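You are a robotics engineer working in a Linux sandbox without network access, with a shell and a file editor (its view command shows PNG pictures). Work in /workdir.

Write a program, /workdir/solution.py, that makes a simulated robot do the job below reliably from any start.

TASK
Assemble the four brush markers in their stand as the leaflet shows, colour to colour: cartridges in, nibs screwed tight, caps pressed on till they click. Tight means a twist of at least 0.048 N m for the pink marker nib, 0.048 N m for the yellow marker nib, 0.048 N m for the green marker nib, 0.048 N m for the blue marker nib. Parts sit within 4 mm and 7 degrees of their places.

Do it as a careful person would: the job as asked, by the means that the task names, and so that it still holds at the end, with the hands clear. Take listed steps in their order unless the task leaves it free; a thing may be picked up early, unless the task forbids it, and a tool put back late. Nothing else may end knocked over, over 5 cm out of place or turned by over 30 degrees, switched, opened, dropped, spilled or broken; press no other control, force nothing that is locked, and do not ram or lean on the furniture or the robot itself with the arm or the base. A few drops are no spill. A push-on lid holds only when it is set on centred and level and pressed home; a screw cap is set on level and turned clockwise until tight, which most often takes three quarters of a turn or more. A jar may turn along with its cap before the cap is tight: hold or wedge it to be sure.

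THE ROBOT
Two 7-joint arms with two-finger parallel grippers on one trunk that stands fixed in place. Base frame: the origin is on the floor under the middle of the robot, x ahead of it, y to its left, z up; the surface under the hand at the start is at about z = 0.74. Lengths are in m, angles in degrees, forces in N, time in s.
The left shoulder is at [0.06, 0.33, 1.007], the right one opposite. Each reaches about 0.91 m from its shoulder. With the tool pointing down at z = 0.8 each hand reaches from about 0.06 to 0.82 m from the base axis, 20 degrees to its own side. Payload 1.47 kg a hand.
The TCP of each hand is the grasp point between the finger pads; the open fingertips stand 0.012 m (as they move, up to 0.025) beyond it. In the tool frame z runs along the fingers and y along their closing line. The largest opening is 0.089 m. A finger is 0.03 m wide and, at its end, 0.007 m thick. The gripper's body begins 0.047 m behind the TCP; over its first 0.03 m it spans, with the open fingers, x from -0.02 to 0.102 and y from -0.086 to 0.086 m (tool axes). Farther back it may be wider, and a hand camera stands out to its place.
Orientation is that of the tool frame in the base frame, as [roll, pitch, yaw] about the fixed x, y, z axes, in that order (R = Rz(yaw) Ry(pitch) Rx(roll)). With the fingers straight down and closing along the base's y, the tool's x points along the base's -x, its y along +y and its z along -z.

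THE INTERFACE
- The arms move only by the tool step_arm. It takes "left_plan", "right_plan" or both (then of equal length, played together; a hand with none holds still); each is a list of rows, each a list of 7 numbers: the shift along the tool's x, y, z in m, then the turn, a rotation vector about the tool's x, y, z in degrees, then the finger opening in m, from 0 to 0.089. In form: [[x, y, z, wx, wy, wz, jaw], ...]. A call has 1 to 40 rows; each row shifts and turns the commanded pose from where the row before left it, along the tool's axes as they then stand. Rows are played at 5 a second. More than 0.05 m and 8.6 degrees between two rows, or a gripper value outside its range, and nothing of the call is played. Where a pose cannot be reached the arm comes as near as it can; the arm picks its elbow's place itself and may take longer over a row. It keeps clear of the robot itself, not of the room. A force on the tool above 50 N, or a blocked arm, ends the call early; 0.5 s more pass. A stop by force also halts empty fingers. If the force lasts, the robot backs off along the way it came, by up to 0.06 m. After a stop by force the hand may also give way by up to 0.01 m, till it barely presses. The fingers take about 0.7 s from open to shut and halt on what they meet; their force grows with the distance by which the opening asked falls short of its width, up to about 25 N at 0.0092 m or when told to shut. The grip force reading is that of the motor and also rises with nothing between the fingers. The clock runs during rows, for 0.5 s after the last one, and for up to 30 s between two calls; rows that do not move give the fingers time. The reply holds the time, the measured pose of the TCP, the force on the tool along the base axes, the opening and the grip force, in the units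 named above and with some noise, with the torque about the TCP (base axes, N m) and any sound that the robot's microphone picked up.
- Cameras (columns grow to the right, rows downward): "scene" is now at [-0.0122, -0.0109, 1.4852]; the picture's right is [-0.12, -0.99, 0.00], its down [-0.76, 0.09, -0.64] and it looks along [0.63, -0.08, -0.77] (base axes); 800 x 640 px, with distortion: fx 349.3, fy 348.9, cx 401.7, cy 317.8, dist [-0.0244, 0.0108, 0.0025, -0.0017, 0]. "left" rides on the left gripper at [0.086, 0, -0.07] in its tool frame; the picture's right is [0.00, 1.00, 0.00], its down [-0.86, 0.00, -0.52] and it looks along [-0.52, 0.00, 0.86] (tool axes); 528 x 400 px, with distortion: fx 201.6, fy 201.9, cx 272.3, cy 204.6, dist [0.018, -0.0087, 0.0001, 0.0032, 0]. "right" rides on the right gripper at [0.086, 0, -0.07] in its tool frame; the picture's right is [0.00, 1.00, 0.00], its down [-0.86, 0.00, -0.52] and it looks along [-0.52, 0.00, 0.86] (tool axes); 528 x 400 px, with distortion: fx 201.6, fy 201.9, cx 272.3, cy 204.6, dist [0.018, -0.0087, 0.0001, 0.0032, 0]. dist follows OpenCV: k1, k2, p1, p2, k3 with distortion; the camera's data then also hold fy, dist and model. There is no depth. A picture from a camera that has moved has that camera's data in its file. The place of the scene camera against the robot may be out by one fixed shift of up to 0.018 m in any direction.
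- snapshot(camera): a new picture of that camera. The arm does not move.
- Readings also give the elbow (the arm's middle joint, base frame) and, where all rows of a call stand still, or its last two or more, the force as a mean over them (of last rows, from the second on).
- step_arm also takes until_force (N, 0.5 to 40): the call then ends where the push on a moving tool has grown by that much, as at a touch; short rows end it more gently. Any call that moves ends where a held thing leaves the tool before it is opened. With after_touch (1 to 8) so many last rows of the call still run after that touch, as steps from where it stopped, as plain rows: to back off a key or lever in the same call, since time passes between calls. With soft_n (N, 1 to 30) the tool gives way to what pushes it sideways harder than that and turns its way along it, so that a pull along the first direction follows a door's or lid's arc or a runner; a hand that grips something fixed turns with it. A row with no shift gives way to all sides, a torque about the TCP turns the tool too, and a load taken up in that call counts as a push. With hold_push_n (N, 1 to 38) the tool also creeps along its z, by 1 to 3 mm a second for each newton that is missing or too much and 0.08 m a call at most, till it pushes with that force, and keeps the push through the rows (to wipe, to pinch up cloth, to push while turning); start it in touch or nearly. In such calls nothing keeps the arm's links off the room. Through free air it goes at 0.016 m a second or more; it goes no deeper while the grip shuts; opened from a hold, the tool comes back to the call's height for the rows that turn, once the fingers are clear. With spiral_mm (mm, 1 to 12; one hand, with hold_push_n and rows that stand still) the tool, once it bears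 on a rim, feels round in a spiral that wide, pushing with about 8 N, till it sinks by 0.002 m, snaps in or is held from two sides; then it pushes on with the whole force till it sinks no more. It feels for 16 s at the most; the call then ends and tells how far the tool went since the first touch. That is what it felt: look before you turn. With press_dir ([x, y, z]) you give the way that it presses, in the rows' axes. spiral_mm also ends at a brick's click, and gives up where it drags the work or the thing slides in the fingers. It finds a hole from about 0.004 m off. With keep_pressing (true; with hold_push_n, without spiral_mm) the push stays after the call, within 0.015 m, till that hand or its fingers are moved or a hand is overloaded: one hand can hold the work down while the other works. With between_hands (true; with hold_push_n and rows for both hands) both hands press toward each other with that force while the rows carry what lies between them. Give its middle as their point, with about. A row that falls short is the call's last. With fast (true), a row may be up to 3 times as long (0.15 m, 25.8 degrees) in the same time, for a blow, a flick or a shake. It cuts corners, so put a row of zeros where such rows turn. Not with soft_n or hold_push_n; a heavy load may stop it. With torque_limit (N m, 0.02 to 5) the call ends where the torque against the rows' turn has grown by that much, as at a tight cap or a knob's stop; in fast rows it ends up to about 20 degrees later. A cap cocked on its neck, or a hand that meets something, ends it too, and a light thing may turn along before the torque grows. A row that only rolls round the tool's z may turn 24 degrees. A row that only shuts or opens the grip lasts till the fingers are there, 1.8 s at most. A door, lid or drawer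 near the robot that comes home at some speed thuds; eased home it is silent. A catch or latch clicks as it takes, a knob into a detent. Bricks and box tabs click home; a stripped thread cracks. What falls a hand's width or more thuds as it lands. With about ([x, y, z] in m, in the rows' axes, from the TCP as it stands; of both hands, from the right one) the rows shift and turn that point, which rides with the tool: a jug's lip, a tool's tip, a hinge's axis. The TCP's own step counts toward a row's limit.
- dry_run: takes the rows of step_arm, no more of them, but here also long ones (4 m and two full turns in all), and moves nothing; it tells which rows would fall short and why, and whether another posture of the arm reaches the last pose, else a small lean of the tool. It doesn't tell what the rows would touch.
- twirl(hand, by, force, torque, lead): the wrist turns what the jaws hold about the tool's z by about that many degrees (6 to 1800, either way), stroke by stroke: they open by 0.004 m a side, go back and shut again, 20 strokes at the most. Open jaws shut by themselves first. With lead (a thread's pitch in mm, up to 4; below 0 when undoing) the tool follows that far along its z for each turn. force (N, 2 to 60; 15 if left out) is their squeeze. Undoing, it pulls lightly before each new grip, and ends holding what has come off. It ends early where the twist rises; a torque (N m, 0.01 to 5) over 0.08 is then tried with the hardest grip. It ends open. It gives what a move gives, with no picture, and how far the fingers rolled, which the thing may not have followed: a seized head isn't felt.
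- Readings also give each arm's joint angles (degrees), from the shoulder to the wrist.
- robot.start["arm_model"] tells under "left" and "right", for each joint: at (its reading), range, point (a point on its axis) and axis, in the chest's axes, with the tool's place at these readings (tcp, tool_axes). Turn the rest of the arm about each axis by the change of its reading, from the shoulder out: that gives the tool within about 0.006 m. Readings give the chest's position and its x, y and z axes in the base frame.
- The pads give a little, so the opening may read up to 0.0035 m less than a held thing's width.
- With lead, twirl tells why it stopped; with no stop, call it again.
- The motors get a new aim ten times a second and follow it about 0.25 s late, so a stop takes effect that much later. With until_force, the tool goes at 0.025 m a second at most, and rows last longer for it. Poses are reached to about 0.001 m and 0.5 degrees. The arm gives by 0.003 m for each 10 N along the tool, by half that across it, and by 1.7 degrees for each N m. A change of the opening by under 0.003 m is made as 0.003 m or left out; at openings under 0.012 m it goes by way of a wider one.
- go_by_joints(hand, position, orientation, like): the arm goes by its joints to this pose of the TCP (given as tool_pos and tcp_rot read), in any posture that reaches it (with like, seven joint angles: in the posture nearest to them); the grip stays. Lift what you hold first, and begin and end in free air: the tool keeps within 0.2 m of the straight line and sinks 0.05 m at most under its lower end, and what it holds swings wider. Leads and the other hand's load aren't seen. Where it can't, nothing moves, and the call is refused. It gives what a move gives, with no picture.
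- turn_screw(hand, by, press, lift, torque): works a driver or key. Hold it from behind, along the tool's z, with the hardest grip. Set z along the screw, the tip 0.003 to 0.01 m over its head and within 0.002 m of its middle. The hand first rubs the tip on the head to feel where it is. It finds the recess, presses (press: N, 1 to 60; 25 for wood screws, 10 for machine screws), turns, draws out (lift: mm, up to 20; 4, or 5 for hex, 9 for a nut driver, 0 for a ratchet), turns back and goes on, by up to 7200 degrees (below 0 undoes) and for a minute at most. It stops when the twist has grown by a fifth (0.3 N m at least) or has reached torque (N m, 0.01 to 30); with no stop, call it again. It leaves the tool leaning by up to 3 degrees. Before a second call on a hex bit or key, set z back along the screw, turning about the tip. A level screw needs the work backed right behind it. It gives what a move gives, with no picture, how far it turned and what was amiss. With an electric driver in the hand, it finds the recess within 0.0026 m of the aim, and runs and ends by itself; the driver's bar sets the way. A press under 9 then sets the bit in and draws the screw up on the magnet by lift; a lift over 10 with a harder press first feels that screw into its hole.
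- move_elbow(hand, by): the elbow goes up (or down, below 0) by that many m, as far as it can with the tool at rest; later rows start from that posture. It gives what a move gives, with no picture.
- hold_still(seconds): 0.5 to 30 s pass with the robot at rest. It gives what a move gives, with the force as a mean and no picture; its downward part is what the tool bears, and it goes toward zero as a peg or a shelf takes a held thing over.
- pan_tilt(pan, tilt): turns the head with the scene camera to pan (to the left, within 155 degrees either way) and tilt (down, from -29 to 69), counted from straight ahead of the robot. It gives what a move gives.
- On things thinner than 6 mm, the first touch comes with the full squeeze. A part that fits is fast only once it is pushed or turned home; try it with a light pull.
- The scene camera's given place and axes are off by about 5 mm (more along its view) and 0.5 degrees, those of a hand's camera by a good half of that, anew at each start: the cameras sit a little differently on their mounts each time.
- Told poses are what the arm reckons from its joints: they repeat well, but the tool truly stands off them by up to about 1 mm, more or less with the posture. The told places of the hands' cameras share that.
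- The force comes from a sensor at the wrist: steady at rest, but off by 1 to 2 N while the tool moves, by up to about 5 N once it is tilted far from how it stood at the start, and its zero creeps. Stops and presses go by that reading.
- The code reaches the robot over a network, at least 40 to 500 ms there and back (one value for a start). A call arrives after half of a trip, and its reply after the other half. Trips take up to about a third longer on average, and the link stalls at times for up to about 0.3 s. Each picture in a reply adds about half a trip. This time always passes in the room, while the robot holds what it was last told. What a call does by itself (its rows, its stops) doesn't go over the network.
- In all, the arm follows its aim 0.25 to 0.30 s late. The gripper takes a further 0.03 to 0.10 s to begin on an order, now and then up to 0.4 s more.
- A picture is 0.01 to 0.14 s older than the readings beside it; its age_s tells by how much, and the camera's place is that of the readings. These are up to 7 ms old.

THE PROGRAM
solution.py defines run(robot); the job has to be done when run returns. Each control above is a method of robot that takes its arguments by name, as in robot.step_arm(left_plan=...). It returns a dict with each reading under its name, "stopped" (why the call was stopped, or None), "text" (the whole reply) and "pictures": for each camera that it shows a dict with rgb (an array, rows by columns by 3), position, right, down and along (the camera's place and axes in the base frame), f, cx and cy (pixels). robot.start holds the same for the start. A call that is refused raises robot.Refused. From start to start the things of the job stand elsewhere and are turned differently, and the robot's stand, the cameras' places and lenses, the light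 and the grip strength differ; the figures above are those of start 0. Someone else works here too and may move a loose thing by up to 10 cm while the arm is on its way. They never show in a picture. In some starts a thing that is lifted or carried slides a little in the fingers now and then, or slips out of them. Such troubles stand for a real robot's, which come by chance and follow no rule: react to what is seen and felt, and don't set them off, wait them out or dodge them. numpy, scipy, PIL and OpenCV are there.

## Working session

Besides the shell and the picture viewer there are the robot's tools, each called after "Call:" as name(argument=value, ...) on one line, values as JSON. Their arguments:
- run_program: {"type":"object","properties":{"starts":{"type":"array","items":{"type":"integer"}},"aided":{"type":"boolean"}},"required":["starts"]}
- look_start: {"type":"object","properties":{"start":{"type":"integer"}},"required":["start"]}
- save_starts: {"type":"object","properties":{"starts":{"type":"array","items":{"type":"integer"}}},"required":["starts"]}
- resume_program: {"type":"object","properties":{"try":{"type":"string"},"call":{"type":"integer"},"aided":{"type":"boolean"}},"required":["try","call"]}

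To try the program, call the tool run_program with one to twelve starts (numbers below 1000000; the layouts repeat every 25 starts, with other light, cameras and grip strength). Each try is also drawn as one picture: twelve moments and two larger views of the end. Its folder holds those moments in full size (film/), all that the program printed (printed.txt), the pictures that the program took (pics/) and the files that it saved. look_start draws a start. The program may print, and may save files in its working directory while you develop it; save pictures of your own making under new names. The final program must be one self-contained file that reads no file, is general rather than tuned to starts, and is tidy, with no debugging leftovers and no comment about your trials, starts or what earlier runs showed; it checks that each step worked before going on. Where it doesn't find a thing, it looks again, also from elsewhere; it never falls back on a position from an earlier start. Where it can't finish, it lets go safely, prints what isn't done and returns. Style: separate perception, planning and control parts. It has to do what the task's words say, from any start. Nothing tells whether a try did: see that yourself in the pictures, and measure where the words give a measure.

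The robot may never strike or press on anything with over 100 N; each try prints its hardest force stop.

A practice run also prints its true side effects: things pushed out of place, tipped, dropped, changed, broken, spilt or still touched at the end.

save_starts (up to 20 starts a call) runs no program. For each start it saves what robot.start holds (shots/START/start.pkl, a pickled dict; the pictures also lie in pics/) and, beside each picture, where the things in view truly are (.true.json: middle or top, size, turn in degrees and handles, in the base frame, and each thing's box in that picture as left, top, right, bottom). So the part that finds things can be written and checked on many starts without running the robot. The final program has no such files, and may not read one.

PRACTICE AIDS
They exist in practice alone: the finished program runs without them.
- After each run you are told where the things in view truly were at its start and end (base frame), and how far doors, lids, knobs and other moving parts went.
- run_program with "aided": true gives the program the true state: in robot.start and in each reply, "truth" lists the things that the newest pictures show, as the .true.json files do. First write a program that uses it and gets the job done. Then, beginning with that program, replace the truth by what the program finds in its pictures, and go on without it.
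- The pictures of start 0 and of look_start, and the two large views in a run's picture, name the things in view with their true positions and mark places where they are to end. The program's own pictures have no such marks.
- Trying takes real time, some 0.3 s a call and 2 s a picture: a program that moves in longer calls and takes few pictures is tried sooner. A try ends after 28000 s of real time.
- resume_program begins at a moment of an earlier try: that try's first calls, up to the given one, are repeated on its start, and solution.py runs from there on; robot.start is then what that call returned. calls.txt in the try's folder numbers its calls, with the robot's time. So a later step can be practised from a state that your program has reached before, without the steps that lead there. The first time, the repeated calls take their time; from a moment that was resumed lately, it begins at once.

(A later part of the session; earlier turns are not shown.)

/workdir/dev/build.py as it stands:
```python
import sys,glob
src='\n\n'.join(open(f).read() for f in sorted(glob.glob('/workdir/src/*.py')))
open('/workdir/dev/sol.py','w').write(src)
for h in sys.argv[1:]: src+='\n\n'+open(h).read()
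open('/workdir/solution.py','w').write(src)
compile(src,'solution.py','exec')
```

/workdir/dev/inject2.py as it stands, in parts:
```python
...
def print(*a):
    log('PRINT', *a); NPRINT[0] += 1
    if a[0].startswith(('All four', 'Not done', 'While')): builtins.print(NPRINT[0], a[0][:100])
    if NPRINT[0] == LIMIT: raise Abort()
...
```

View /workdir/dev/m.png

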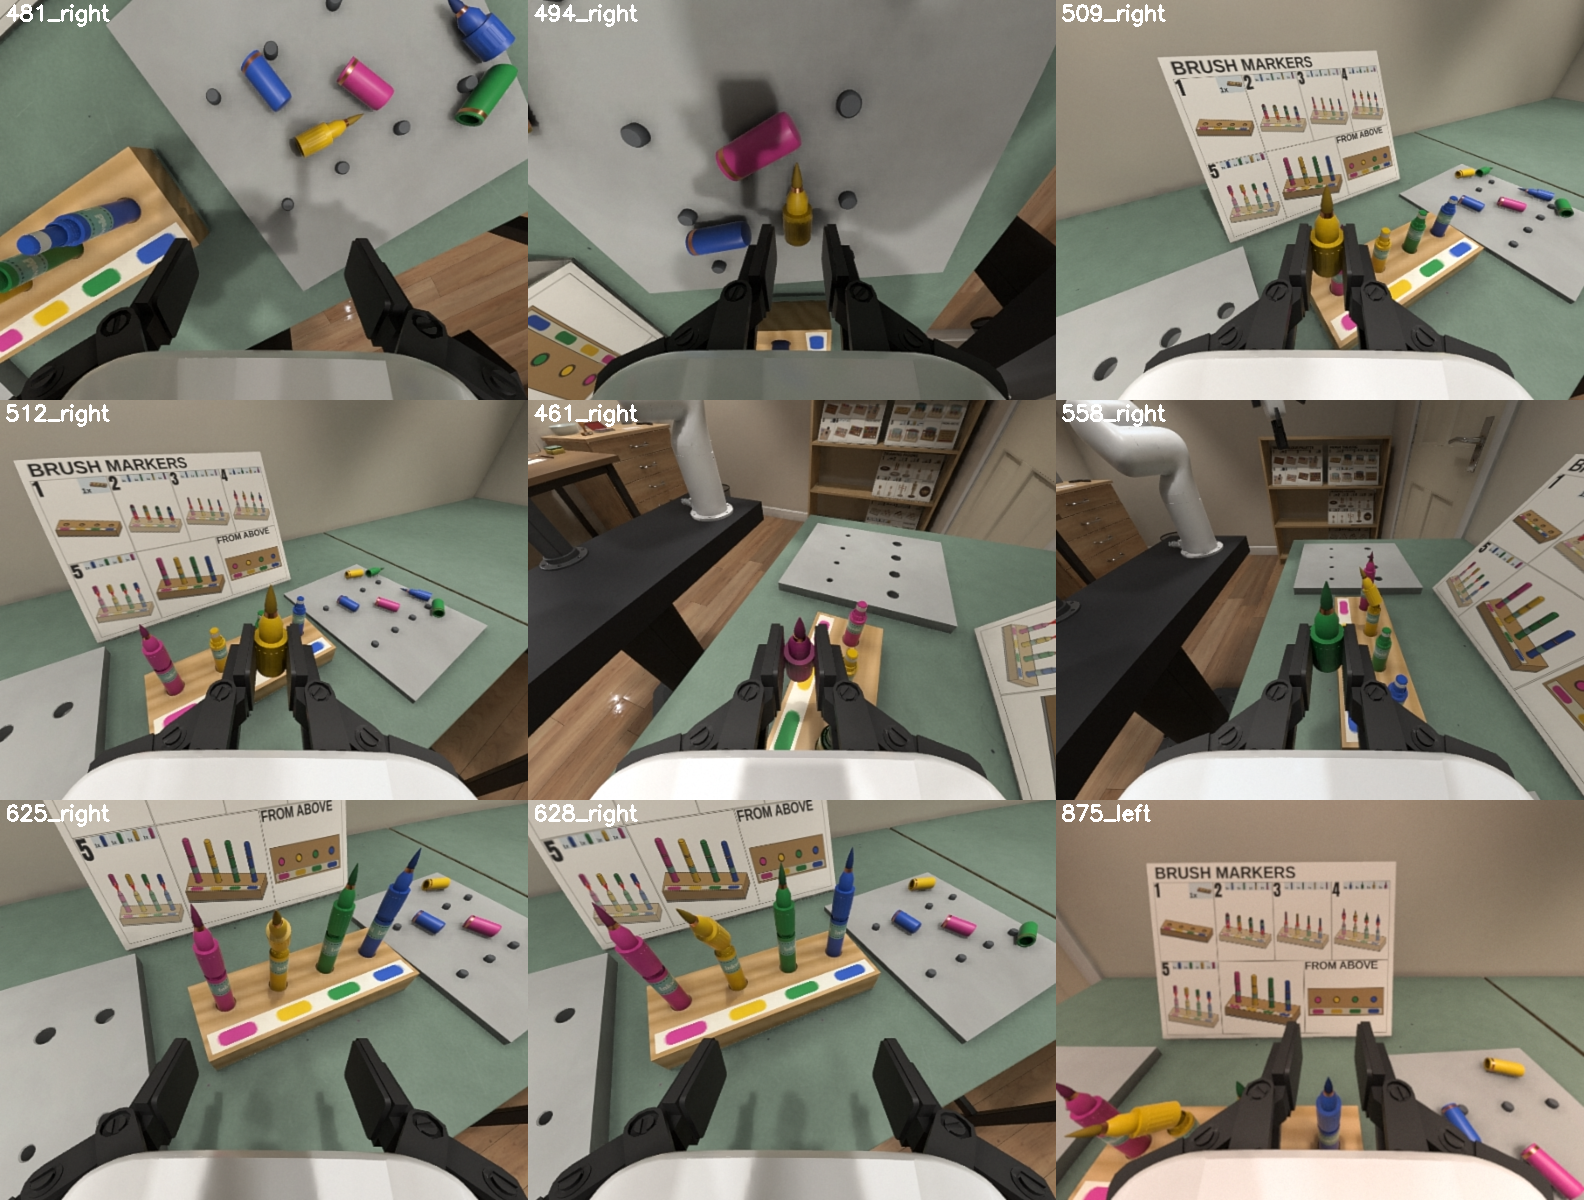

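```bash
cd /workdir; cat > solution.py <<'E'
def run(robot):
    s = robot.start
    print({k: s[k] for k in ('right_tool_pos', 'right_tcp_rot', 'right_ft_force', 'right_ft_torque', 'right_width', 'stopped') if k in s})
    r = robot.snapshot(camera='right')
    for t in r['truth']:
        if t['name'].startswith('yellow') and 'cap' not in t['name']: print({k: v for k, v in t.items() if k in ('name', 'centre', 'tilt')})
E
sed -n '495,512p' runs/041_start416/calls.txt | tr '\n' ';'
```

```text
495 645.5 s step_arm;496 646.5 s step_arm;497 647.5 s step_arm;498 648.7 s step_arm;499 649.9 s step_arm;500 651.5 s go_by_joints;501 653.1 s go_by_joints;502 654.5 s go_by_joints;503 656.1 s go_by_joints;504 657.6 s go_by_joints;505 659.1 s go_by_joints;506 660.5 s step_arm;507 661.5 s step_arm;508 661.6 s snapshot;509 663.2 s step_arm;510 664.2 s step_arm;511 664.2 s snapshot;512 666.2 s step_arm;
```

Call:
resume_program(try="041_start416", call=513, aided=true)

```text
start 416: the program ran to its end; ended at 669 s after 1 calls; force stops 0; side effects: mr nib green is still touched; picture: runs/042_start416/film.png
truly, at the start (base frame, m): marker stand middle [0.547, -0.114, 0.759], turned -90.0 degrees; pink marker barrel middle [0.608, 0.235, 0.785], turned -90.0 degrees; pink ink cartridge middle [0.493, 0.175, 0.775], turned -90.0 degrees; yellow marker barrel middle [0.608, 0.115, 0.785], turned -90.0 degrees; yellow ink cartridge middle [0.493, 0.235, 0.775], turned -90.0 degrees; green marker barrel middle [0.608, 0.295, 0.785], turned -90.0 degrees; green ink cartridge middle [0.493, 0.115, 0.775], turned -90.0 degrees; blue marker barrel middle [0.608, 0.175, 0.785], turned -90.0 degrees; blue ink cartridge middle [0.493, 0.295, 0.775], turned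 -90.0 degrees; pink marker nib middle [0.651, -0.423, 0.759], turned 149.0 degrees; pink marker cap middle [0.542, -0.432, 0.759], turned 26.0 degrees; yellow marker nib middle [0.527, -0.391, 0.759], turned -99.0 degrees; yellow marker cap middle [0.667, -0.469, 0.759], turned 81.0 degrees; green marker nib middle [0.65, -0.53, 0.759], turned -96.0 degrees; green marker cap middle [0.483, -0.512, 0.759], turned 118.0 degrees; blue marker nib middle [0.54, -0.521, 0.759], turned 35.0 degrees
truly, at the end (base frame, m): marker stand middle [0.547, -0.114, 0.759], turned -90.0 degrees; pink marker barrel middle [0.554, -0.018, 0.793], turned -124.0 degrees; pink ink cartridge middle [0.554, -0.018, 0.819], turned -91.0 degrees; yellow marker barrel middle [0.555, -0.082, 0.793], turned -143.0 degrees; yellow ink cartridge middle [0.554, -0.082, 0.819], turned -118.0 degrees; green marker barrel middle [0.555, -0.146, 0.793], turned -144.0 degrees; green ink cartridge middle [0.555, -0.146, 0.819], turned -20.0 degrees; blue marker barrel middle [0.556, -0.21, 0.793], turned -154.0 degrees; blue ink cartridge middle [0.555, -0.21, 0.819], turned 150.0 degrees; pink marker nib middle [0.554, -0.018, 0.862], turned -54.0 degrees; pink marker cap middle [0.542, -0.43, 0.759], turned 115.0 degrees; yellow marker nib middle [0.542, -0.074, 0.865], turned 164.0 degrees; yellow marker cap middle [0.665, -0.468, 0.759], turned 164.0 degrees; green marker nib middle [0.556, -0.147, 0.887], turned -79.0 degrees; green marker cap middle [0.485, -0.511, 0.759], turned 31.0 degrees; blue marker nib middle [0.539, -0.519, 0.759], turned 112.0 degrees
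{'right_tool_pos': [0.5567, -0.1669, 0.872], 'right_tcp_rot': [-179.5, -82.3, 89.5], 'right_ft_force': [0.0, -0.7, -0.4], 'right_ft_torque': [0.03, 0.01, -0.01], 'right_width': 0.0192, 'stopped': None}
{'name': 'yellow marker barrel', 'centre': [0.555, -0.082, 0.793], 'tilt': 0}
{'name': 'yellow ink cartridge', 'centre': [0.554, -0.082, 0.819], 'tilt': 1}
{'name': 'yellow marker nib', 'centre': [0.542, -0.074, 0.865], 'tilt': 32}
```

Call:
resume_program(try="041_start416", call=466, aided=true)

```text
start 416: the program ran to its end; ended at 608 s after 1 calls; force stops 0; side effects: mr nib yellow is still touched; picture: runs/043_start416/film.png
truly, at the start (base frame, m): marker stand middle [0.547, -0.114, 0.759], turned -90.0 degrees; pink marker barrel middle [0.608, 0.235, 0.785], turned -90.0 degrees; pink ink cartridge middle [0.493, 0.175, 0.775], turned -90.0 degrees; yellow marker barrel middle [0.608, 0.115, 0.785], turned -90.0 degrees; yellow ink cartridge middle [0.493, 0.235, 0.775], turned -90.0 degrees; green marker barrel middle [0.608, 0.295, 0.785], turned -90.0 degrees; green ink cartridge middle [0.493, 0.115, 0.775], turned -90.0 degrees; blue marker barrel middle [0.608, 0.175, 0.785], turned -90.0 degrees; blue ink cartridge middle [0.493, 0.295, 0.775], turned -90.0 degrees; pink marker nib middle [0.651, -0.423, 0.759], turned 149.0 degrees; pink marker cap middle [0.542, -0.432, 0.759], turned 26.0 degrees; yellow marker nib middle [0.527, -0.391, 0.759], turned -99.0 degrees; yellow marker cap middle [0.667, -0.469, 0.759], turned 81.0 degrees; green marker nib middle [0.65, -0.53, 0.759], turned -96.0 degrees; green marker cap middle [0.483, -0.512, 0.759], turned 118.0 degrees; blue marker nib middle [0.54, -0.521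, 0.759], turned 35.0 degrees
truly, at the end (base frame, m): marker stand middle [0.547, -0.114, 0.759], turned -90.0 degrees; pink marker barrel middle [0.554, -0.018, 0.793], turned -124.0 degrees; pink ink cartridge middle [0.554, -0.018, 0.819], turned -91.0 degrees; yellow marker barrel middle [0.554, -0.082, 0.793], turned -145.0 degrees; yellow ink cartridge middle [0.555, -0.082, 0.819], turned -121.0 degrees; green marker barrel middle [0.555, -0.146, 0.793], turned -144.0 degrees; green ink cartridge middle [0.555, -0.146, 0.819], turned -20.0 degrees; blue marker barrel middle [0.556, -0.21, 0.793], turned -154.0 degrees; blue ink cartridge middle [0.555, -0.21, 0.819], turned 150.0 degrees; pink marker nib middle [0.554, -0.018, 0.862], turned -54.0 degrees; pink marker cap middle [0.542, -0.43, 0.759], turned 115.0 degrees; yellow marker nib middle [0.553, -0.081, 0.885], turned 160.0 degrees; yellow marker cap middle [0.665, -0.468, 0.759], turned 164.0 degrees; green marker nib middle [0.648, -0.53, 0.759], turned 178.0 degrees; green marker cap middle [0.485, -0.511, 0.759], turned 31.0 degrees; blue marker nib middle [0.539, -0.519, 0.759], turned 112.0 degrees
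{'right_tool_pos': [0.5381, -0.0717, 0.8716], 'right_tcp_rot': [-179.9, -82.1, -30.5], 'right_ft_force': [-0.6, 0.8, 0.3], 'right_ft_torque': [0.02, 0.0, -0.07], 'right_width': 0.0192, 'stopped': None}
{'name': 'yellow marker barrel', 'centre': [0.554, -0.082, 0.793], 'tilt': 0}
{'name': 'yellow ink cartridge', 'centre': [0.555, -0.082, 0.819], 'tilt': 0}
{'name': 'yellow marker nib', 'centre': [0.553, -0.081, 0.885], 'tilt': 4}
```

Call:
resume_program(try="041_start416", call=471, aided=true)

```text
start 416: the program ran to its end; ended at 613 s after 1 calls; force stops 0; side effects: mr nib yellow is still touched; picture: runs/044_start416/film.png
truly, at the start (base frame, m): marker stand middle [0.547, -0.114, 0.759], turned -90.0 degrees; pink marker barrel middle [0.608, 0.235, 0.785], turned -90.0 degrees; pink ink cartridge middle [0.493, 0.175, 0.775], turned -90.0 degrees; yellow marker barrel middle [0.608, 0.115, 0.785], turned -90.0 degrees; yellow ink cartridge middle [0.493, 0.235, 0.775], turned -90.0 degrees; green marker barrel middle [0.608, 0.295, 0.785], turned -90.0 degrees; green ink cartridge middle [0.493, 0.115, 0.775], turned -90.0 degrees; blue marker barrel middle [0.608, 0.175, 0.785], turned -90.0 degrees; blue ink cartridge middle [0.493, 0.295, 0.775], turned -90.0 degrees; pink marker nib middle [0.651, -0.423, 0.759], turned 149.0 degrees; pink marker cap middle [0.542, -0.432, 0.759], turned 26.0 degrees; yellow marker nib middle [0.527, -0.391, 0.759], turned -99.0 degrees; yellow marker cap middle [0.667, -0.469, 0.759], turned 81.0 degrees; green marker nib middle [0.65, -0.53, 0.759], turned -96.0 degrees; green marker cap middle [0.483, -0.512, 0.759], turned 118.0 degrees; blue marker nib middle [0.54, -0.521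, 0.759], turned 35.0 degrees
truly, at the end (base frame, m): marker stand middle [0.547, -0.114, 0.759], turned -90.0 degrees; yellow marker barrel middle [0.554, -0.082, 0.793], turned -145.0 degrees; green marker barrel middle [0.555, -0.146, 0.793], turned -144.0 degrees; green ink cartridge middle [0.555, -0.146, 0.819], turned -20.0 degrees; blue marker barrel middle [0.556, -0.21, 0.793], turned -154.0 degrees; blue ink cartridge middle [0.555, -0.21, 0.819], turned 150.0 degrees; pink marker nib middle [0.554, -0.018, 0.862], turned -54.0 degrees; pink marker cap middle [0.542, -0.43, 0.759], turned 115.0 degrees; yellow marker nib middle [0.554, -0.081, 0.865], turned 160.0 degrees; yellow marker cap middle [0.665, -0.468, 0.759], turned 164.0 degrees; green marker nib middle [0.648, -0.53, 0.759], turned 178.0 degrees; green marker cap middle [0.485, -0.511, 0.759], turned 31.0 degrees; blue marker nib middle [0.539, -0.519, 0.759], turned 112.0 degrees; blue marker cap middle [0.584, -0.363, 0.759], turned 100.0 degrees; brush marker leaflet middle [0.836, -0.114, 0.873], turned -89.0 degrees; barrel board middle [0.553, 0.205, 0.75], turned -90.0 degrees
{'right_tool_pos': [0.5381, -0.0718, 0.8517], 'right_tcp_rot': [179.8, -82.2, -29.8], 'right_ft_force': [-0.5, 0.5, 2.2], 'right_ft_torque': [-0.01, -0.04, -0.06], 'right_width': 0.0192, 'stopped': "stopped in row 3 (right hand): the force on the tool changed by as much as was asked; the commanded pose now lies on the row's line, as far along as the tool got"}
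{'name': 'yellow marker barrel', 'centre': [0.554, -0.082, 0.793], 'tilt': 0}
{'name': 'yellow marker nib', 'centre': [0.554, -0.081, 0.865], 'tilt': 4}
```

Call:
resume_program(try="041_start416", call=472, aided=true)

```text
start 416: the program ran to its end; ended at 614 s after 1 calls; force stops 0; side effects: none; picture: runs/045_start416/film.png
truly, at the start (base frame, m): marker stand middle [0.547, -0.114, 0.759], turned -90.0 degrees; pink marker barrel middle [0.608, 0.235, 0.785], turned -90.0 degrees; pink ink cartridge middle [0.493, 0.175, 0.775], turned -90.0 degrees; yellow marker barrel middle [0.608, 0.115, 0.785], turned -90.0 degrees; yellow ink cartridge middle [0.493, 0.235, 0.775], turned -90.0 degrees; green marker barrel middle [0.608, 0.295, 0.785], turned -90.0 degrees; green ink cartridge middle [0.493, 0.115, 0.775], turned -90.0 degrees; blue marker barrel middle [0.608, 0.175, 0.785], turned -90.0 degrees; blue ink cartridge middle [0.493, 0.295, 0.775], turned -90.0 degrees; pink marker nib middle [0.651, -0.423, 0.759], turned 149.0 degrees; pink marker cap middle [0.542, -0.432, 0.759], turned 26.0 degrees; yellow marker nib middle [0.527, -0.391, 0.759], turned -99.0 degrees; yellow marker cap middle [0.667, -0.469, 0.759], turned 81.0 degrees; green marker nib middle [0.65, -0.53, 0.759], turned -96.0 degrees; green marker cap middle [0.483, -0.512, 0.759], turned 118.0 degrees; blue marker nib middle [0.54, -0.521, 0.759], turned 35.0 degrees
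truly, at the end (base frame, m): marker stand middle [0.547, -0.114, 0.759], turned -90.0 degrees; yellow marker barrel middle [0.555, -0.082, 0.793], turned -143.0 degrees; green marker barrel middle [0.555, -0.146, 0.793], turned -144.0 degrees; green ink cartridge middle [0.555, -0.146, 0.819], turned -20.0 degrees; blue marker barrel middle [0.556, -0.21, 0.793], turned -154.0 degrees; blue ink cartridge middle [0.555, -0.21, 0.819], turned 150.0 degrees; pink marker nib middle [0.554, -0.018, 0.862], turned -54.0 degrees; pink marker cap middle [0.542, -0.43, 0.759], turned 115.0 degrees; yellow marker nib middle [0.542, -0.074, 0.865], turned 164.0 degrees; yellow marker cap middle [0.665, -0.468, 0.759], turned 164.0 degrees; green marker nib middle [0.648, -0.53, 0.759], turned 178.0 degrees; green marker cap middle [0.485, -0.511, 0.759], turned 31.0 degrees; blue marker nib middle [0.539, -0.519, 0.759], turned 112.0 degrees; blue marker cap middle [0.584, -0.363, 0.759], turned 100.0 degrees; brush marker leaflet middle [0.836, -0.114, 0.873], turned -89.0 degrees; barrel board middle [0.553, 0.205, 0.75], turned -90.0 degrees
{'right_tool_pos': [0.537, -0.0719, 0.8515], 'right_tcp_rot': [179.8, -82.2, -29.9], 'right_ft_force': [-0.8, 0.6, 0.4], 'right_ft_torque': [0.03, 0.0, -0.03], 'right_width': 0.0285, 'stopped': None}
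{'name': 'yellow marker barrel', 'centre': [0.555, -0.082, 0.793], 'tilt': 0}
{'name': 'yellow marker nib', 'centre': [0.542, -0.074, 0.865], 'tilt': 32}
```

Call:
resume_program(try="041_start416", call=473, aided=true)

```text
start 416: the program ran to its end; ended at 615 s after 1 calls; force stops 0; side effects: none; picture: runs/046_start416/film.png
truly, at the start (base frame, m): marker stand middle [0.547, -0.114, 0.759], turned -90.0 degrees; pink marker barrel middle [0.608, 0.235, 0.785], turned -90.0 degrees; pink ink cartridge middle [0.493, 0.175, 0.775], turned -90.0 degrees; yellow marker barrel middle [0.608, 0.115, 0.785], turned -90.0 degrees; yellow ink cartridge middle [0.493, 0.235, 0.775], turned -90.0 degrees; green marker barrel middle [0.608, 0.295, 0.785], turned -90.0 degrees; green ink cartridge middle [0.493, 0.115, 0.775], turned -90.0 degrees; blue marker barrel middle [0.608, 0.175, 0.785], turned -90.0 degrees; blue ink cartridge middle [0.493, 0.295, 0.775], turned -90.0 degrees; pink marker nib middle [0.651, -0.423, 0.759], turned 149.0 degrees; pink marker cap middle [0.542, -0.432, 0.759], turned 26.0 degrees; yellow marker nib middle [0.527, -0.391, 0.759], turned -99.0 degrees; yellow marker cap middle [0.667, -0.469, 0.759], turned 81.0 degrees; green marker nib middle [0.65, -0.53, 0.759], turned -96.0 degrees; green marker cap middle [0.483, -0.512, 0.759], turned 118.0 degrees; blue marker nib middle [0.54, -0.521, 0.759], turned 35.0 degrees
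truly, at the end (base frame, m): marker stand middle [0.547, -0.114, 0.759], turned -90.0 degrees; yellow marker barrel middle [0.555, -0.082, 0.793], turned -143.0 degrees; green ink cartridge middle [0.555, -0.146, 0.819], turned -20.0 degrees; blue marker barrel middle [0.556, -0.21, 0.793], turned -154.0 degrees; blue ink cartridge middle [0.555, -0.21, 0.819], turned 150.0 degrees; pink marker cap middle [0.542, -0.43, 0.759], turned 115.0 degrees; yellow marker nib middle [0.542, -0.074, 0.865], turned 164.0 degrees; yellow marker cap middle [0.665, -0.468, 0.759], turned 164.0 degrees; green marker nib middle [0.648, -0.53, 0.759], turned 178.0 degrees; green marker cap middle [0.485, -0.511, 0.759], turned 31.0 degrees; blue marker nib middle [0.539, -0.519, 0.759], turned 112.0 degrees; blue marker cap middle [0.584, -0.363, 0.759], turned 100.0 degrees; brush marker leaflet middle [0.836, -0.114, 0.873], turned -89.0 degrees; barrel board middle [0.553, 0.205, 0.75], turned -90.0 degrees; nib board middle [0.553, -0.413, 0.748], turned -86.0 degrees
{'right_tool_pos': [0.5375, -0.072, 0.9283], 'right_tcp_rot': [179.6, -82.1, -29.6], 'right_ft_force': [-0.8, 0.7, 0.4], 'right_ft_torque': [0.03, 0.0, -0.05], 'right_width': 0.0285, 'stopped': None}
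{'name': 'yellow marker barrel', 'centre': [0.555, -0.082, 0.793], 'tilt': 0}
{'name': 'yellow marker nib', 'centre': [0.542, -0.074, 0.865], 'tilt': 32}
```

```bash
cd /workdir/runs; ls 04[3-6]_start416/pics; python3 - <<'E'
import cv2,numpy as np,glob
ims=[]
for r in ('043','044','045','046'):
    f=sorted(glob.glob(f'{r}_start416/pics/*right.png'))[-1]; im=cv2.imread(f); im=cv2.resize(im[150:380,170:370],None,fx=2,fy=2,interpolation=cv2.INTER_CUBIC); cv2.putText(im,r,(5,20),0,.7,(255,255,255),2); ims.append(im)
cv2.imwrite('/workdir/dev/m.png',np.hstack(ims))
E
```

```text
043_start416/pics:
516_right.json
516_right.png

044_start416/pics:
523_right.json
523_right.png

045_start416/pics:
525_right.json
525_right.png

046_start416/pics:
526_right.json
526_right.png
```

View /workdir/dev/m.png

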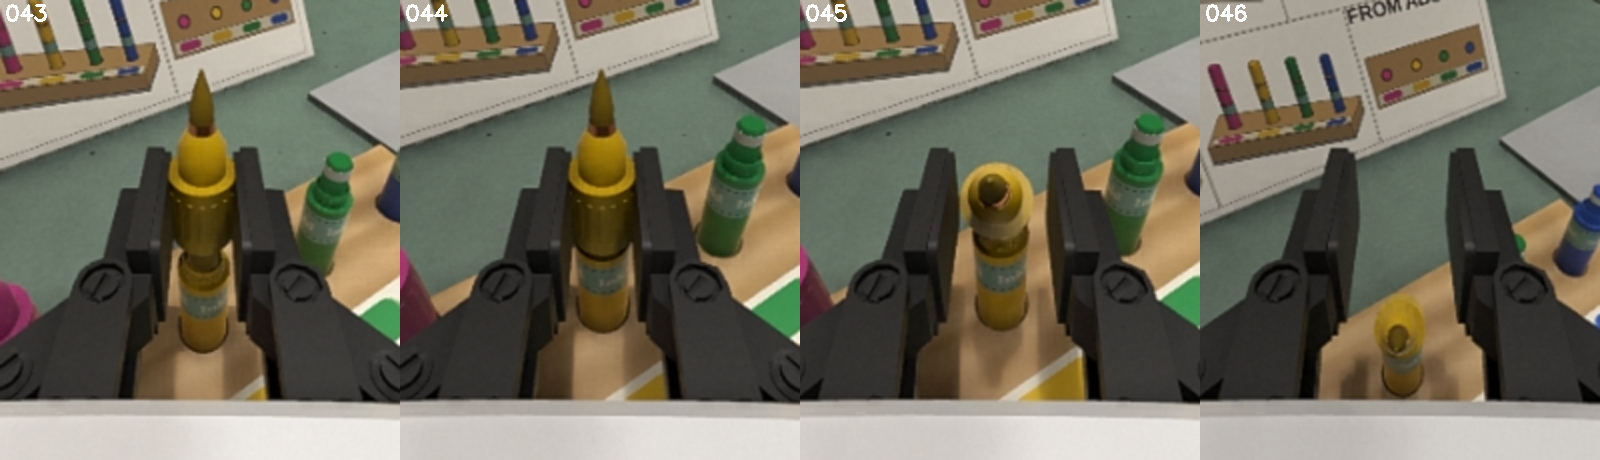

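```bash
cd /workdir/dev && python3 build.py && md5sum /workdir/solution.py good_041.py && diff -r /workdir/src /workdir/dev/src_041 && echo same; wc -l /workdir/solution.py; grep -n "open(\|pickle\|truth\|imwrite\|np.save" /workdir/solution.py
```

```text
067d3caf74c872c960df9db7e1b837ab  /workdir/solution.py
067d3caf74c872c960df9db7e1b837ab  good_041.py
same
2534 /workdir/solution.py
```

```bash
cd /workdir/src && wc -l *.py && cat 10_model.py
```

```text
   439 10_model.py
   812 20_perception.py
   567 30_planning.py
   213 40_control.py
   495 50_job.py
  2526 total
"""Assemble four brush markers in their stand: barrels, cartridges, nibs, caps.

The file has five parts: the shapes of the things and of the hand, perception,
planning, control, and the job that ties them together. Lengths are in metres
and angles in degrees; a pose is a 4 x 4 matrix in the base frame.
"""
import collections
import contextlib
import copy
import functools
import itertools
from dataclasses import dataclass, field, replace

import cv2
import numpy as np
from scipy import ndimage
from scipy.spatial.transform import Rotation

# =============================================================================
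# Geometry and shapes
# =============================================================================

MM = 0.001
UP = np.array([0.0, 0.0, 1.0])
HANDS = ("left", "right")
COLOURS = ("pink", "yellow", "green", "blue")

TABLE_Z = 0.74
STAND_SIZE = np.array([260, 96, 38]) * MM
STAND_TOP = TABLE_Z + STAND_SIZE[2]
HOLE_DEPTH = 26 * MM
HOLE_FLOOR = STAND_TOP - HOLE_DEPTH
HOLE_RADIUS = 10.25 * MM
HOLES = np.array([(x, 8, 0) for x in (-96, -32, 32, 96)]) * MM
LABELS = HOLES - np.array([0, 40.5, 0]) * MM
BOARD_SIZE = np.array([300, 260]) * MM
SOCKET_BOARD_TOP, STUD_BOARD_TOP = TABLE_Z + 20 * MM, TABLE_Z + 9 * MM
STUDS = np.array([(x, y, 0) for x in (-60, 55) for y in (-90, -30, 30, 90)]) * MM
STUD_RADIUS, STUD_HEIGHT = 5.5 * MM, 7 * MM
LEAFLET_WIDTH, LEAFLET_SLANT, LEAFLET_LEAN = 0.42, 0.31, 23.0


class Setback(Exception):
    """A step did not work out; the job may try it again."""


class Slide(Setback):
    """A part has moved in the fingers and has to be taken anew."""


def unit(v):
    v = np.asarray(v, float)
    return v / np.linalg.norm(v, axis=-1, keepdims=True)


def dot(a, b):
    return np.sum(a * b, axis=-1)


def heading(azimuth):
    a = np.radians(azimuth)
    return np.stack([np.cos(a), np.sin(a), np.zeros_like(a)], axis=-1)


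def azimuth_of(v):
    return np.degrees(np.arctan2(v[..., 1], v[..., 0]))


def angle_between(a, b):
    return np.degrees(np.arccos(np.clip(dot(unit(a), unit(b)), -1, 1)))


def turn(vector):
    """Rotation matrix of a rotation vector."""
    return Rotation.from_rotvec(vector, degrees=True).as_matrix()


def frame(z, x):
    """Axes with the given z, and with x as near to the given one as can be."""
    z, x = np.broadcast_arrays(unit(z), np.asarray(x, float))
    x = unit(x - z * dot(x, z)[..., None])
    return np.stack([x, np.cross(z, x), z], axis=-1)


def leaning(azimuth, tilt):
    """Tool axes with the fingers tilted from straight down toward an azimuth, camera uppermost."""
    out, t = heading(azimuth), np.radians(tilt)[..., None]
    return frame(out * np.sin(t) - UP * np.cos(t), out * np.cos(t) + UP * np.sin(t))


def make_pose(position, axes=np.eye(3)):
    position, axes = np.asarray(position, float), np.asarray(axes, float)
    pose = np.zeros(np.broadcast_shapes(position.shape[:-1], axes.shape[:-2]) + (4, 4))
    pose[..., :3, :3], pose[..., :3, 3], pose[..., 3, 3] = axes, position, 1
    return pose


def shifted(pose, vector):
    return make_pose(pose[..., :3, 3] + vector, pose[..., :3, :3])


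def transform(pose, points):
    """Points (n, 3) given in the frame of one pose or of many, in the outer frame."""
    return points @ np.swapaxes(pose[..., :3, :3], -1, -2) + pose[..., None, :3, 3]


class Box:
    def __init__(self, pose, size):
        self.pose, self.half = pose, np.asarray(size, float) / 2
        self.centre, self.bound = pose[:3, 3], np.linalg.norm(self.half)

    @classmethod
    def between(cls, low, high):
        low, high = np.asarray(low, float), np.asarray(high, float)
        return cls(make_pose((low + high) / 2), np.abs(high - low))

    def placed(self, pose):
        return Box(pose @ self.pose, 2 * self.half)

    def distance(self, points):
        out = np.abs((points - self.centre) @ self.pose[:3, :3]) - self.half
        return np.linalg.norm(np.maximum(out, 0), axis=-1) + np.minimum(out.max(axis=-1), 0)

    def skin(self, spacing):
        """Points on the faces, no farther apart than the spacing."""
        ticks = [np.linspace(-1, 1, int(np.ceil(2 * h / spacing)) + 1) for h in self.half]
        grid = np.array(list(itertools.product(*ticks)))
        return transform(self.pose, grid[np.abs(grid).max(axis=1) == 1] * self.half)


class Rod:
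    def __init__(self, start, end, radius):
        self.centre, self.axis = (start + end) / 2, unit(end - start)
        self.half, self.radius = np.linalg.norm(end - start) / 2, radius
        self.bound = np.hypot(self.half, radius)

    def distance(self, points):
        v = points - self.centre
        along = v @ self.axis
        across = np.sqrt(np.maximum(dot(v, v) - along ** 2, 0)) - self.radius
        along = np.abs(along) - self.half
        outside = np.hypot(np.maximum(along, 0), np.maximum(across, 0))
        return outside + np.minimum(np.maximum(along, across), 0)


class Ball:
    def __init__(self, centre, radius):
        self.centre, self.bound = centre, radius

    def distance(self, points):
        return np.linalg.norm(points - self.centre, axis=-1) - self.bound


@dataclass(frozen=True, eq=False)
class Kind:
    """A solid of revolution. Stations count along its axis from its foot, the end that goes in first."""
    name: str
    sections: np.ndarray    # rows of (first station, last station, first radius, last radius)
    bands: np.ndarray       # rows of the stations between which it is not of its own colour
    handles: int = 1        # by how many of its sections, counted from the foot, the fingers can take it

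    @property
    def length(self):
        return self.sections[-1, 1]

    @property
    def radius(self):
        return self.sections[0, 2]

    @property
    def shank(self):
        """The length of its first section."""
        return self.sections[0, 1]

    def radius_at(self, stations):
        return np.interp(stations, self.sections[:, :2].ravel(), self.sections[:, 2:].ravel())

    def is_coloured(self, stations, margin=0.0):
        stations = np.asarray(stations)[..., None]
        return np.all((stations < self.bands[:, 0] - margin) | (stations > self.bands[:, 1] + margin), axis=-1)

    def topped(self, upper, station):
        """What shows of it with another part's foot at a station: a thin part goes into it, a wide one over it."""
        cut = station if upper.radius >= self.radius else self.length
        sections = [(s0, min(s1, cut), r0, r1) for s0, s1, r0, r1 in self.sections if s0 < cut]
        sections += [(max(s0 + station, cut), s1 + station, r0, r1) for s0, s1, r0, r1 in upper.sections]
        bands = [band for band in self.bands if band[0] < cut]
        bands += [band for band in upper.bands + station if band[0] > cut]
        return Kind("marker", np.array(sections), np.array(bands))


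def define_kind(name, sections, bands, handles=1):
    return Kind(name, np.array(sections) * MM, np.array(bands) * MM, handles)


BARREL = define_kind("barrel", [(0, 75, 9.75, 9.75), (75, 83, 7.5, 7.5)], bands=[(53, 73)])
CARTRIDGE = define_kind("cartridge", [(0, 62, 5.25, 5.25)], bands=[(1.5, 8), (54, 60.5)])
NIB = define_kind("nib", [(0, 26, 9.75, 9.75), (26, 34, 6.75, 6.75), (34, 41, 6.75, 3.5),
                          (41, 47, 3.3, 3.2), (47, 59, 3.2, 0.5)], bands=[(40.5, 44.5)], handles=2)
CAP = define_kind("cap", [(0, 43, 9.9, 9.25)], bands=[(2.5, 6)])
KINDS = (BARREL, CARTRIDGE, NIB, CAP)
ENDS = -1   # the handle of a part that is held end to end


@dataclass(frozen=True, eq=False)
class Step:
    """A step of the leaflet. Heights count from the floor of the stand's hole to the foot of the part."""
    name: str
    kind: Kind              # the part that it adds or works on
    shape: Kind             # the marker after the step
    mouth: float = 0.0      # above this the part can touch nothing
    narrows: float = 0.0    # from here down it has to be centred
    inside: float = 0.0     # if it stops below this it is in, even if it has slid a little in the fingers
    end: float = 0.0        # here the fingers let it go
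    play: float = 1.5 * MM  # from this far off it still finds its way


def define_steps():
    filled = BARREL.topped(CARTRIDGE, 36 * MM)
    tight = filled.topped(NIB, 76 * MM)
    capped = tight.topped(CAP, 102 * MM)
    return (Step("barrel in the stand", BARREL, BARREL, 26 * MM, 26 * MM, 16 * MM, 0.0),
            Step("cartridge in", CARTRIDGE, filled, 83 * MM, 83 * MM, 66 * MM, 52 * MM),
            Step("nib set on", NIB, filled.topped(NIB, 81.5 * MM), 98 * MM, 86 * MM, 91 * MM, 81.5 * MM),
            Step("nib screwed tight", NIB, tight, end=76 * MM),
            Step("cap set on", CAP, capped, 135 * MM, 110 * MM, 118 * MM, 102 * MM, play=3 * MM),
            Step("cap pressed home", CAP, capped, end=102 * MM))


STEPS = SET_BARREL, SET_CARTRIDGE, SET_NIB, TIGHTEN, SET_CAP, PRESS_CAP = define_steps()


@dataclass(frozen=True, eq=False)
class Part:
    kind: Kind
    colour: str
    foot: np.ndarray
    axis: np.ndarray
    handle: int = 0     # the section by which the fingers take it, or ENDS

    def __str__(self):
        return f"{self.colour} {self.kind.name}"

    def at(self, stations):
        return self.foot + np.multiply.outer(stations, self.axis)

    @property
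    def middle(self):
        return self.at(self.kind.length / 2)

    @property
    def width(self):
        """The opening of the fingers that hold it."""
        return self.kind.length if self.handle == ENDS else 2 * self.kind.sections[self.handle, 2]

    @property
    def tilt(self):
        return angle_between(self.axis, UP)

    @property
    def lowest(self):
        sink = self.kind.sections[:, 2:].ravel() * np.sqrt(max(0.0, 1 - self.axis[2] ** 2))
        return (self.at(self.kind.sections[:, :2].ravel())[:, 2] - sink).min()

    @property
    def is_lying(self):
        return 45 < self.tilt < 135

    def moved(self, vector):
        return replace(self, foot=self.foot + vector)

    def reversed(self):
        return replace(self, foot=self.at(self.kind.length), axis=-self.axis)

    def placed(self, pose):
        return replace(self, foot=pose[:3, :3] @ self.foot + pose[:3, 3], axis=pose[:3, :3] @ self.axis)

    def solids(self):
        return [Rod(self.at(s0), self.at(s1), max(r0, r1)) for s0, s1, r0, r1 in self.kind.sections]


@dataclass(eq=False)
class Stand:
    """The stand. Its x runs along the row of holes and its y from the labels to the holes."""
    pose: np.ndarray    # of the middle of its top face
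    order: tuple        # the colours of the labels along x

    def hole(self, colour):
        return transform(self.pose, HOLES)[self.order.index(colour)]

    @staticmethod
    def corners():
        return slab(STAND_SIZE).skin(1.0)

    def solid(self):
        return slab(STAND_SIZE).placed(self.pose)


@dataclass(eq=False)
class Board:
    """A board on which parts are laid out: a thick one with sockets or a thin one with studs."""
    pose: np.ndarray    # of the middle of its top face
    studded: bool

    @property
    def size(self):
        return np.array([*BOARD_SIZE, self.pose[2, 3] - TABLE_Z])

    def corners(self):
        return slab(self.size).skin(1.0)

    def solid(self):
        return slab(self.size).placed(self.pose)

    def studs(self):
        feet = transform(self.pose, STUDS) if self.studded else []
        return [Rod(foot, foot + STUD_HEIGHT * UP, STUD_RADIUS) for foot in feet]


@dataclass(eq=False)
class Leaflet:
    """The leaflet, which stands on the table and leans back."""
    pose: np.ndarray    # of the middle of its lower edge, with x to the back

    @staticmethod
    def corners(lowest=0.0):
        """Those of its face in its own frame, from so far up its slope."""
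        corners = [(0, side * LEAFLET_WIDTH / 2, z) for side in (-1, 1) for z in (lowest, LEAFLET_SLANT)]
        return corners @ turn([0, LEAFLET_LEAN, 0]).T

    def solid(self):
        """A box that takes in all that is behind its face."""
        box = Box.between([0, -LEAFLET_WIDTH / 2, -0.1], [0.25, LEAFLET_WIDTH / 2, LEAFLET_SLANT])
        return box.placed(self.pose @ make_pose(np.zeros(3), turn([0, LEAFLET_LEAN, 0])))


def slab(size):
    """A box that hangs under the origin."""
    return Box(make_pose(-UP * size[2] / 2), size)


@dataclass(eq=False)
class Spot:
    """A patch of a part's colour that has not been made out yet."""
    colour: str
    place: np.ndarray
    solids: list


@dataclass(eq=False)
class World:
    """What is known of the table."""
    stand: Stand = None
    leaflet: Leaflet = None
    boards: list = field(default_factory=list)
    loose: dict = field(default_factory=dict)       # parts by (kind, colour)
    spots: list = field(default_factory=list)
    last_seen: dict = field(default_factory=dict)   # their places, kept when all else is looked at anew
    progress: dict = field(default_factory=lambda: dict.fromkeys(COLOURS, 0))   # steps done for each colour

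    def note(self, part):
        self.loose[part.kind, part.colour] = part
        self.last_seen[part.kind, part.colour] = part.middle

    def marker(self, colour, steps=None):
        """The marker as it would stand upright in its hole after so many steps."""
        steps = self.progress[colour] if steps is None else steps
        return Part(STEPS[steps - 1].shape, colour, self.stand.hole(colour) - UP * HOLE_DEPTH, UP)

    def markers(self):
        return [self.marker(colour) for colour in COLOURS if self.progress[colour]]

    def loose_kinds(self, colour):
        built_in = {step.kind for step in STEPS[:self.progress[colour]]}
        return [kind for kind in KINDS if kind not in built_in]

    def ground(self):
        """What parts may lie on. Until the stand is found, all that may be on the table counts as ground."""
        top = TABLE_Z if self.stand else TABLE_Z + 0.12
        table = Box.between([-0.3, -1.2, TABLE_Z - 0.1], [1.5, 1.2, top])
        return [table] + [thing.solid() for thing in (self.stand, *self.boards) if thing]

    def level_at(self, points):
        """The height of the highest ground under any of the points."""
        low = np.atleast_2d(points) * [1, 1, 0] + UP * (TABLE_Z - MM / 10)
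        return max([TABLE_Z] + [box.centre[2] + box.half[2] for box in self.ground() if box.distance(low).min() < MM])

    def extent(self):
        """Opposite corners of a box round the stand and the boards; under all of it there is table."""
        corners = np.vstack([thing.solid().skin(1.0) for thing in (self.stand, *self.boards)])
        return corners.min(axis=0), corners.max(axis=0)

    def has_sockets_at(self, point):
        return abs(self.level_at(point) - SOCKET_BOARD_TOP) < MM

    def parts(self, without=None):
        """The loose parts and the markers, but for the one that is like a given one."""
        return [part for part in (*self.loose.values(), *self.markers())
                if not (without and part.kind is without.kind and part.colour == without.colour)]

    def things(self, without=None):
        """The solids of all that stands or lies on the ground."""
        solids = [solid for part in self.parts(without) for solid in part.solids()]
        solids += [solid for spot in self.spots for solid in spot.solids]
        solids += [stud for board in self.boards for stud in board.studs()]
        return solids + ([self.leaflet.solid()] if self.leaflet else [])


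# The hand, in the tool frame.
JAW_OPEN = 0.089
PAD_HALF_WIDTH = 15.2 * MM
PAD_LENGTH = 39 * MM
TIP_THICKNESS = 7 * MM
CAMERA_POSE = make_pose([0.086, 0, -0.07], frame([-0.517, 0, 0.856], [0, 1, 0]))


def fingertip(jaw):
    """How far the fingertips stand beyond the TCP; they swing on 55 mm links."""
    return (55 * np.sqrt(1 - (jaw / 0.110 - 0.149) ** 2) - 30.8) * MM


def finger_boxes(jaw):
    """Per finger: its tip, its pad and the linkage behind, which widens in steps."""
    tip = fingertip(jaw) / MM
    steps = [(15.2, 0, 7, tip, tip - 19), (15.2, 0, 8.5, tip - 19, tip - 39), (17, 2, 26, tip - 39, tip - 50),
             (18, 4, 36, tip - 50, tip - 58), (19, 4, 44, tip - 58, -95)]
    return [[Box.between(np.array([-x, side * (jaw / MM / 2 + y0), z0]) * MM,
                         np.array([x, side * (jaw / MM / 2 + y1), z1]) * MM) for side in (-1, 1)]
            for x, y0, y1, z0, z1 in steps]


PALM = Box.between(np.array([-22, -52, -47]) * MM, np.array([34, 52, -100]) * MM)
MOTOR = Box.between(np.array([-39, -52, -100]) * MM, np.array([39, 52, -150]) * MM)
CAMERA_BODY = Box.between(np.array([72, -14, -62]) * MM, np.array([103, 14, -95]) * MM)
CAMERA_STALK = Box.between(np.array([34, -8, -85]) * MM, np.array([80, 8, -120]) * MM)


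def hand_boxes(jaw):
    return [box for pair in finger_boxes(jaw) for box in pair] + [PALM, MOTOR, CAMERA_BODY, CAMERA_STALK]
```

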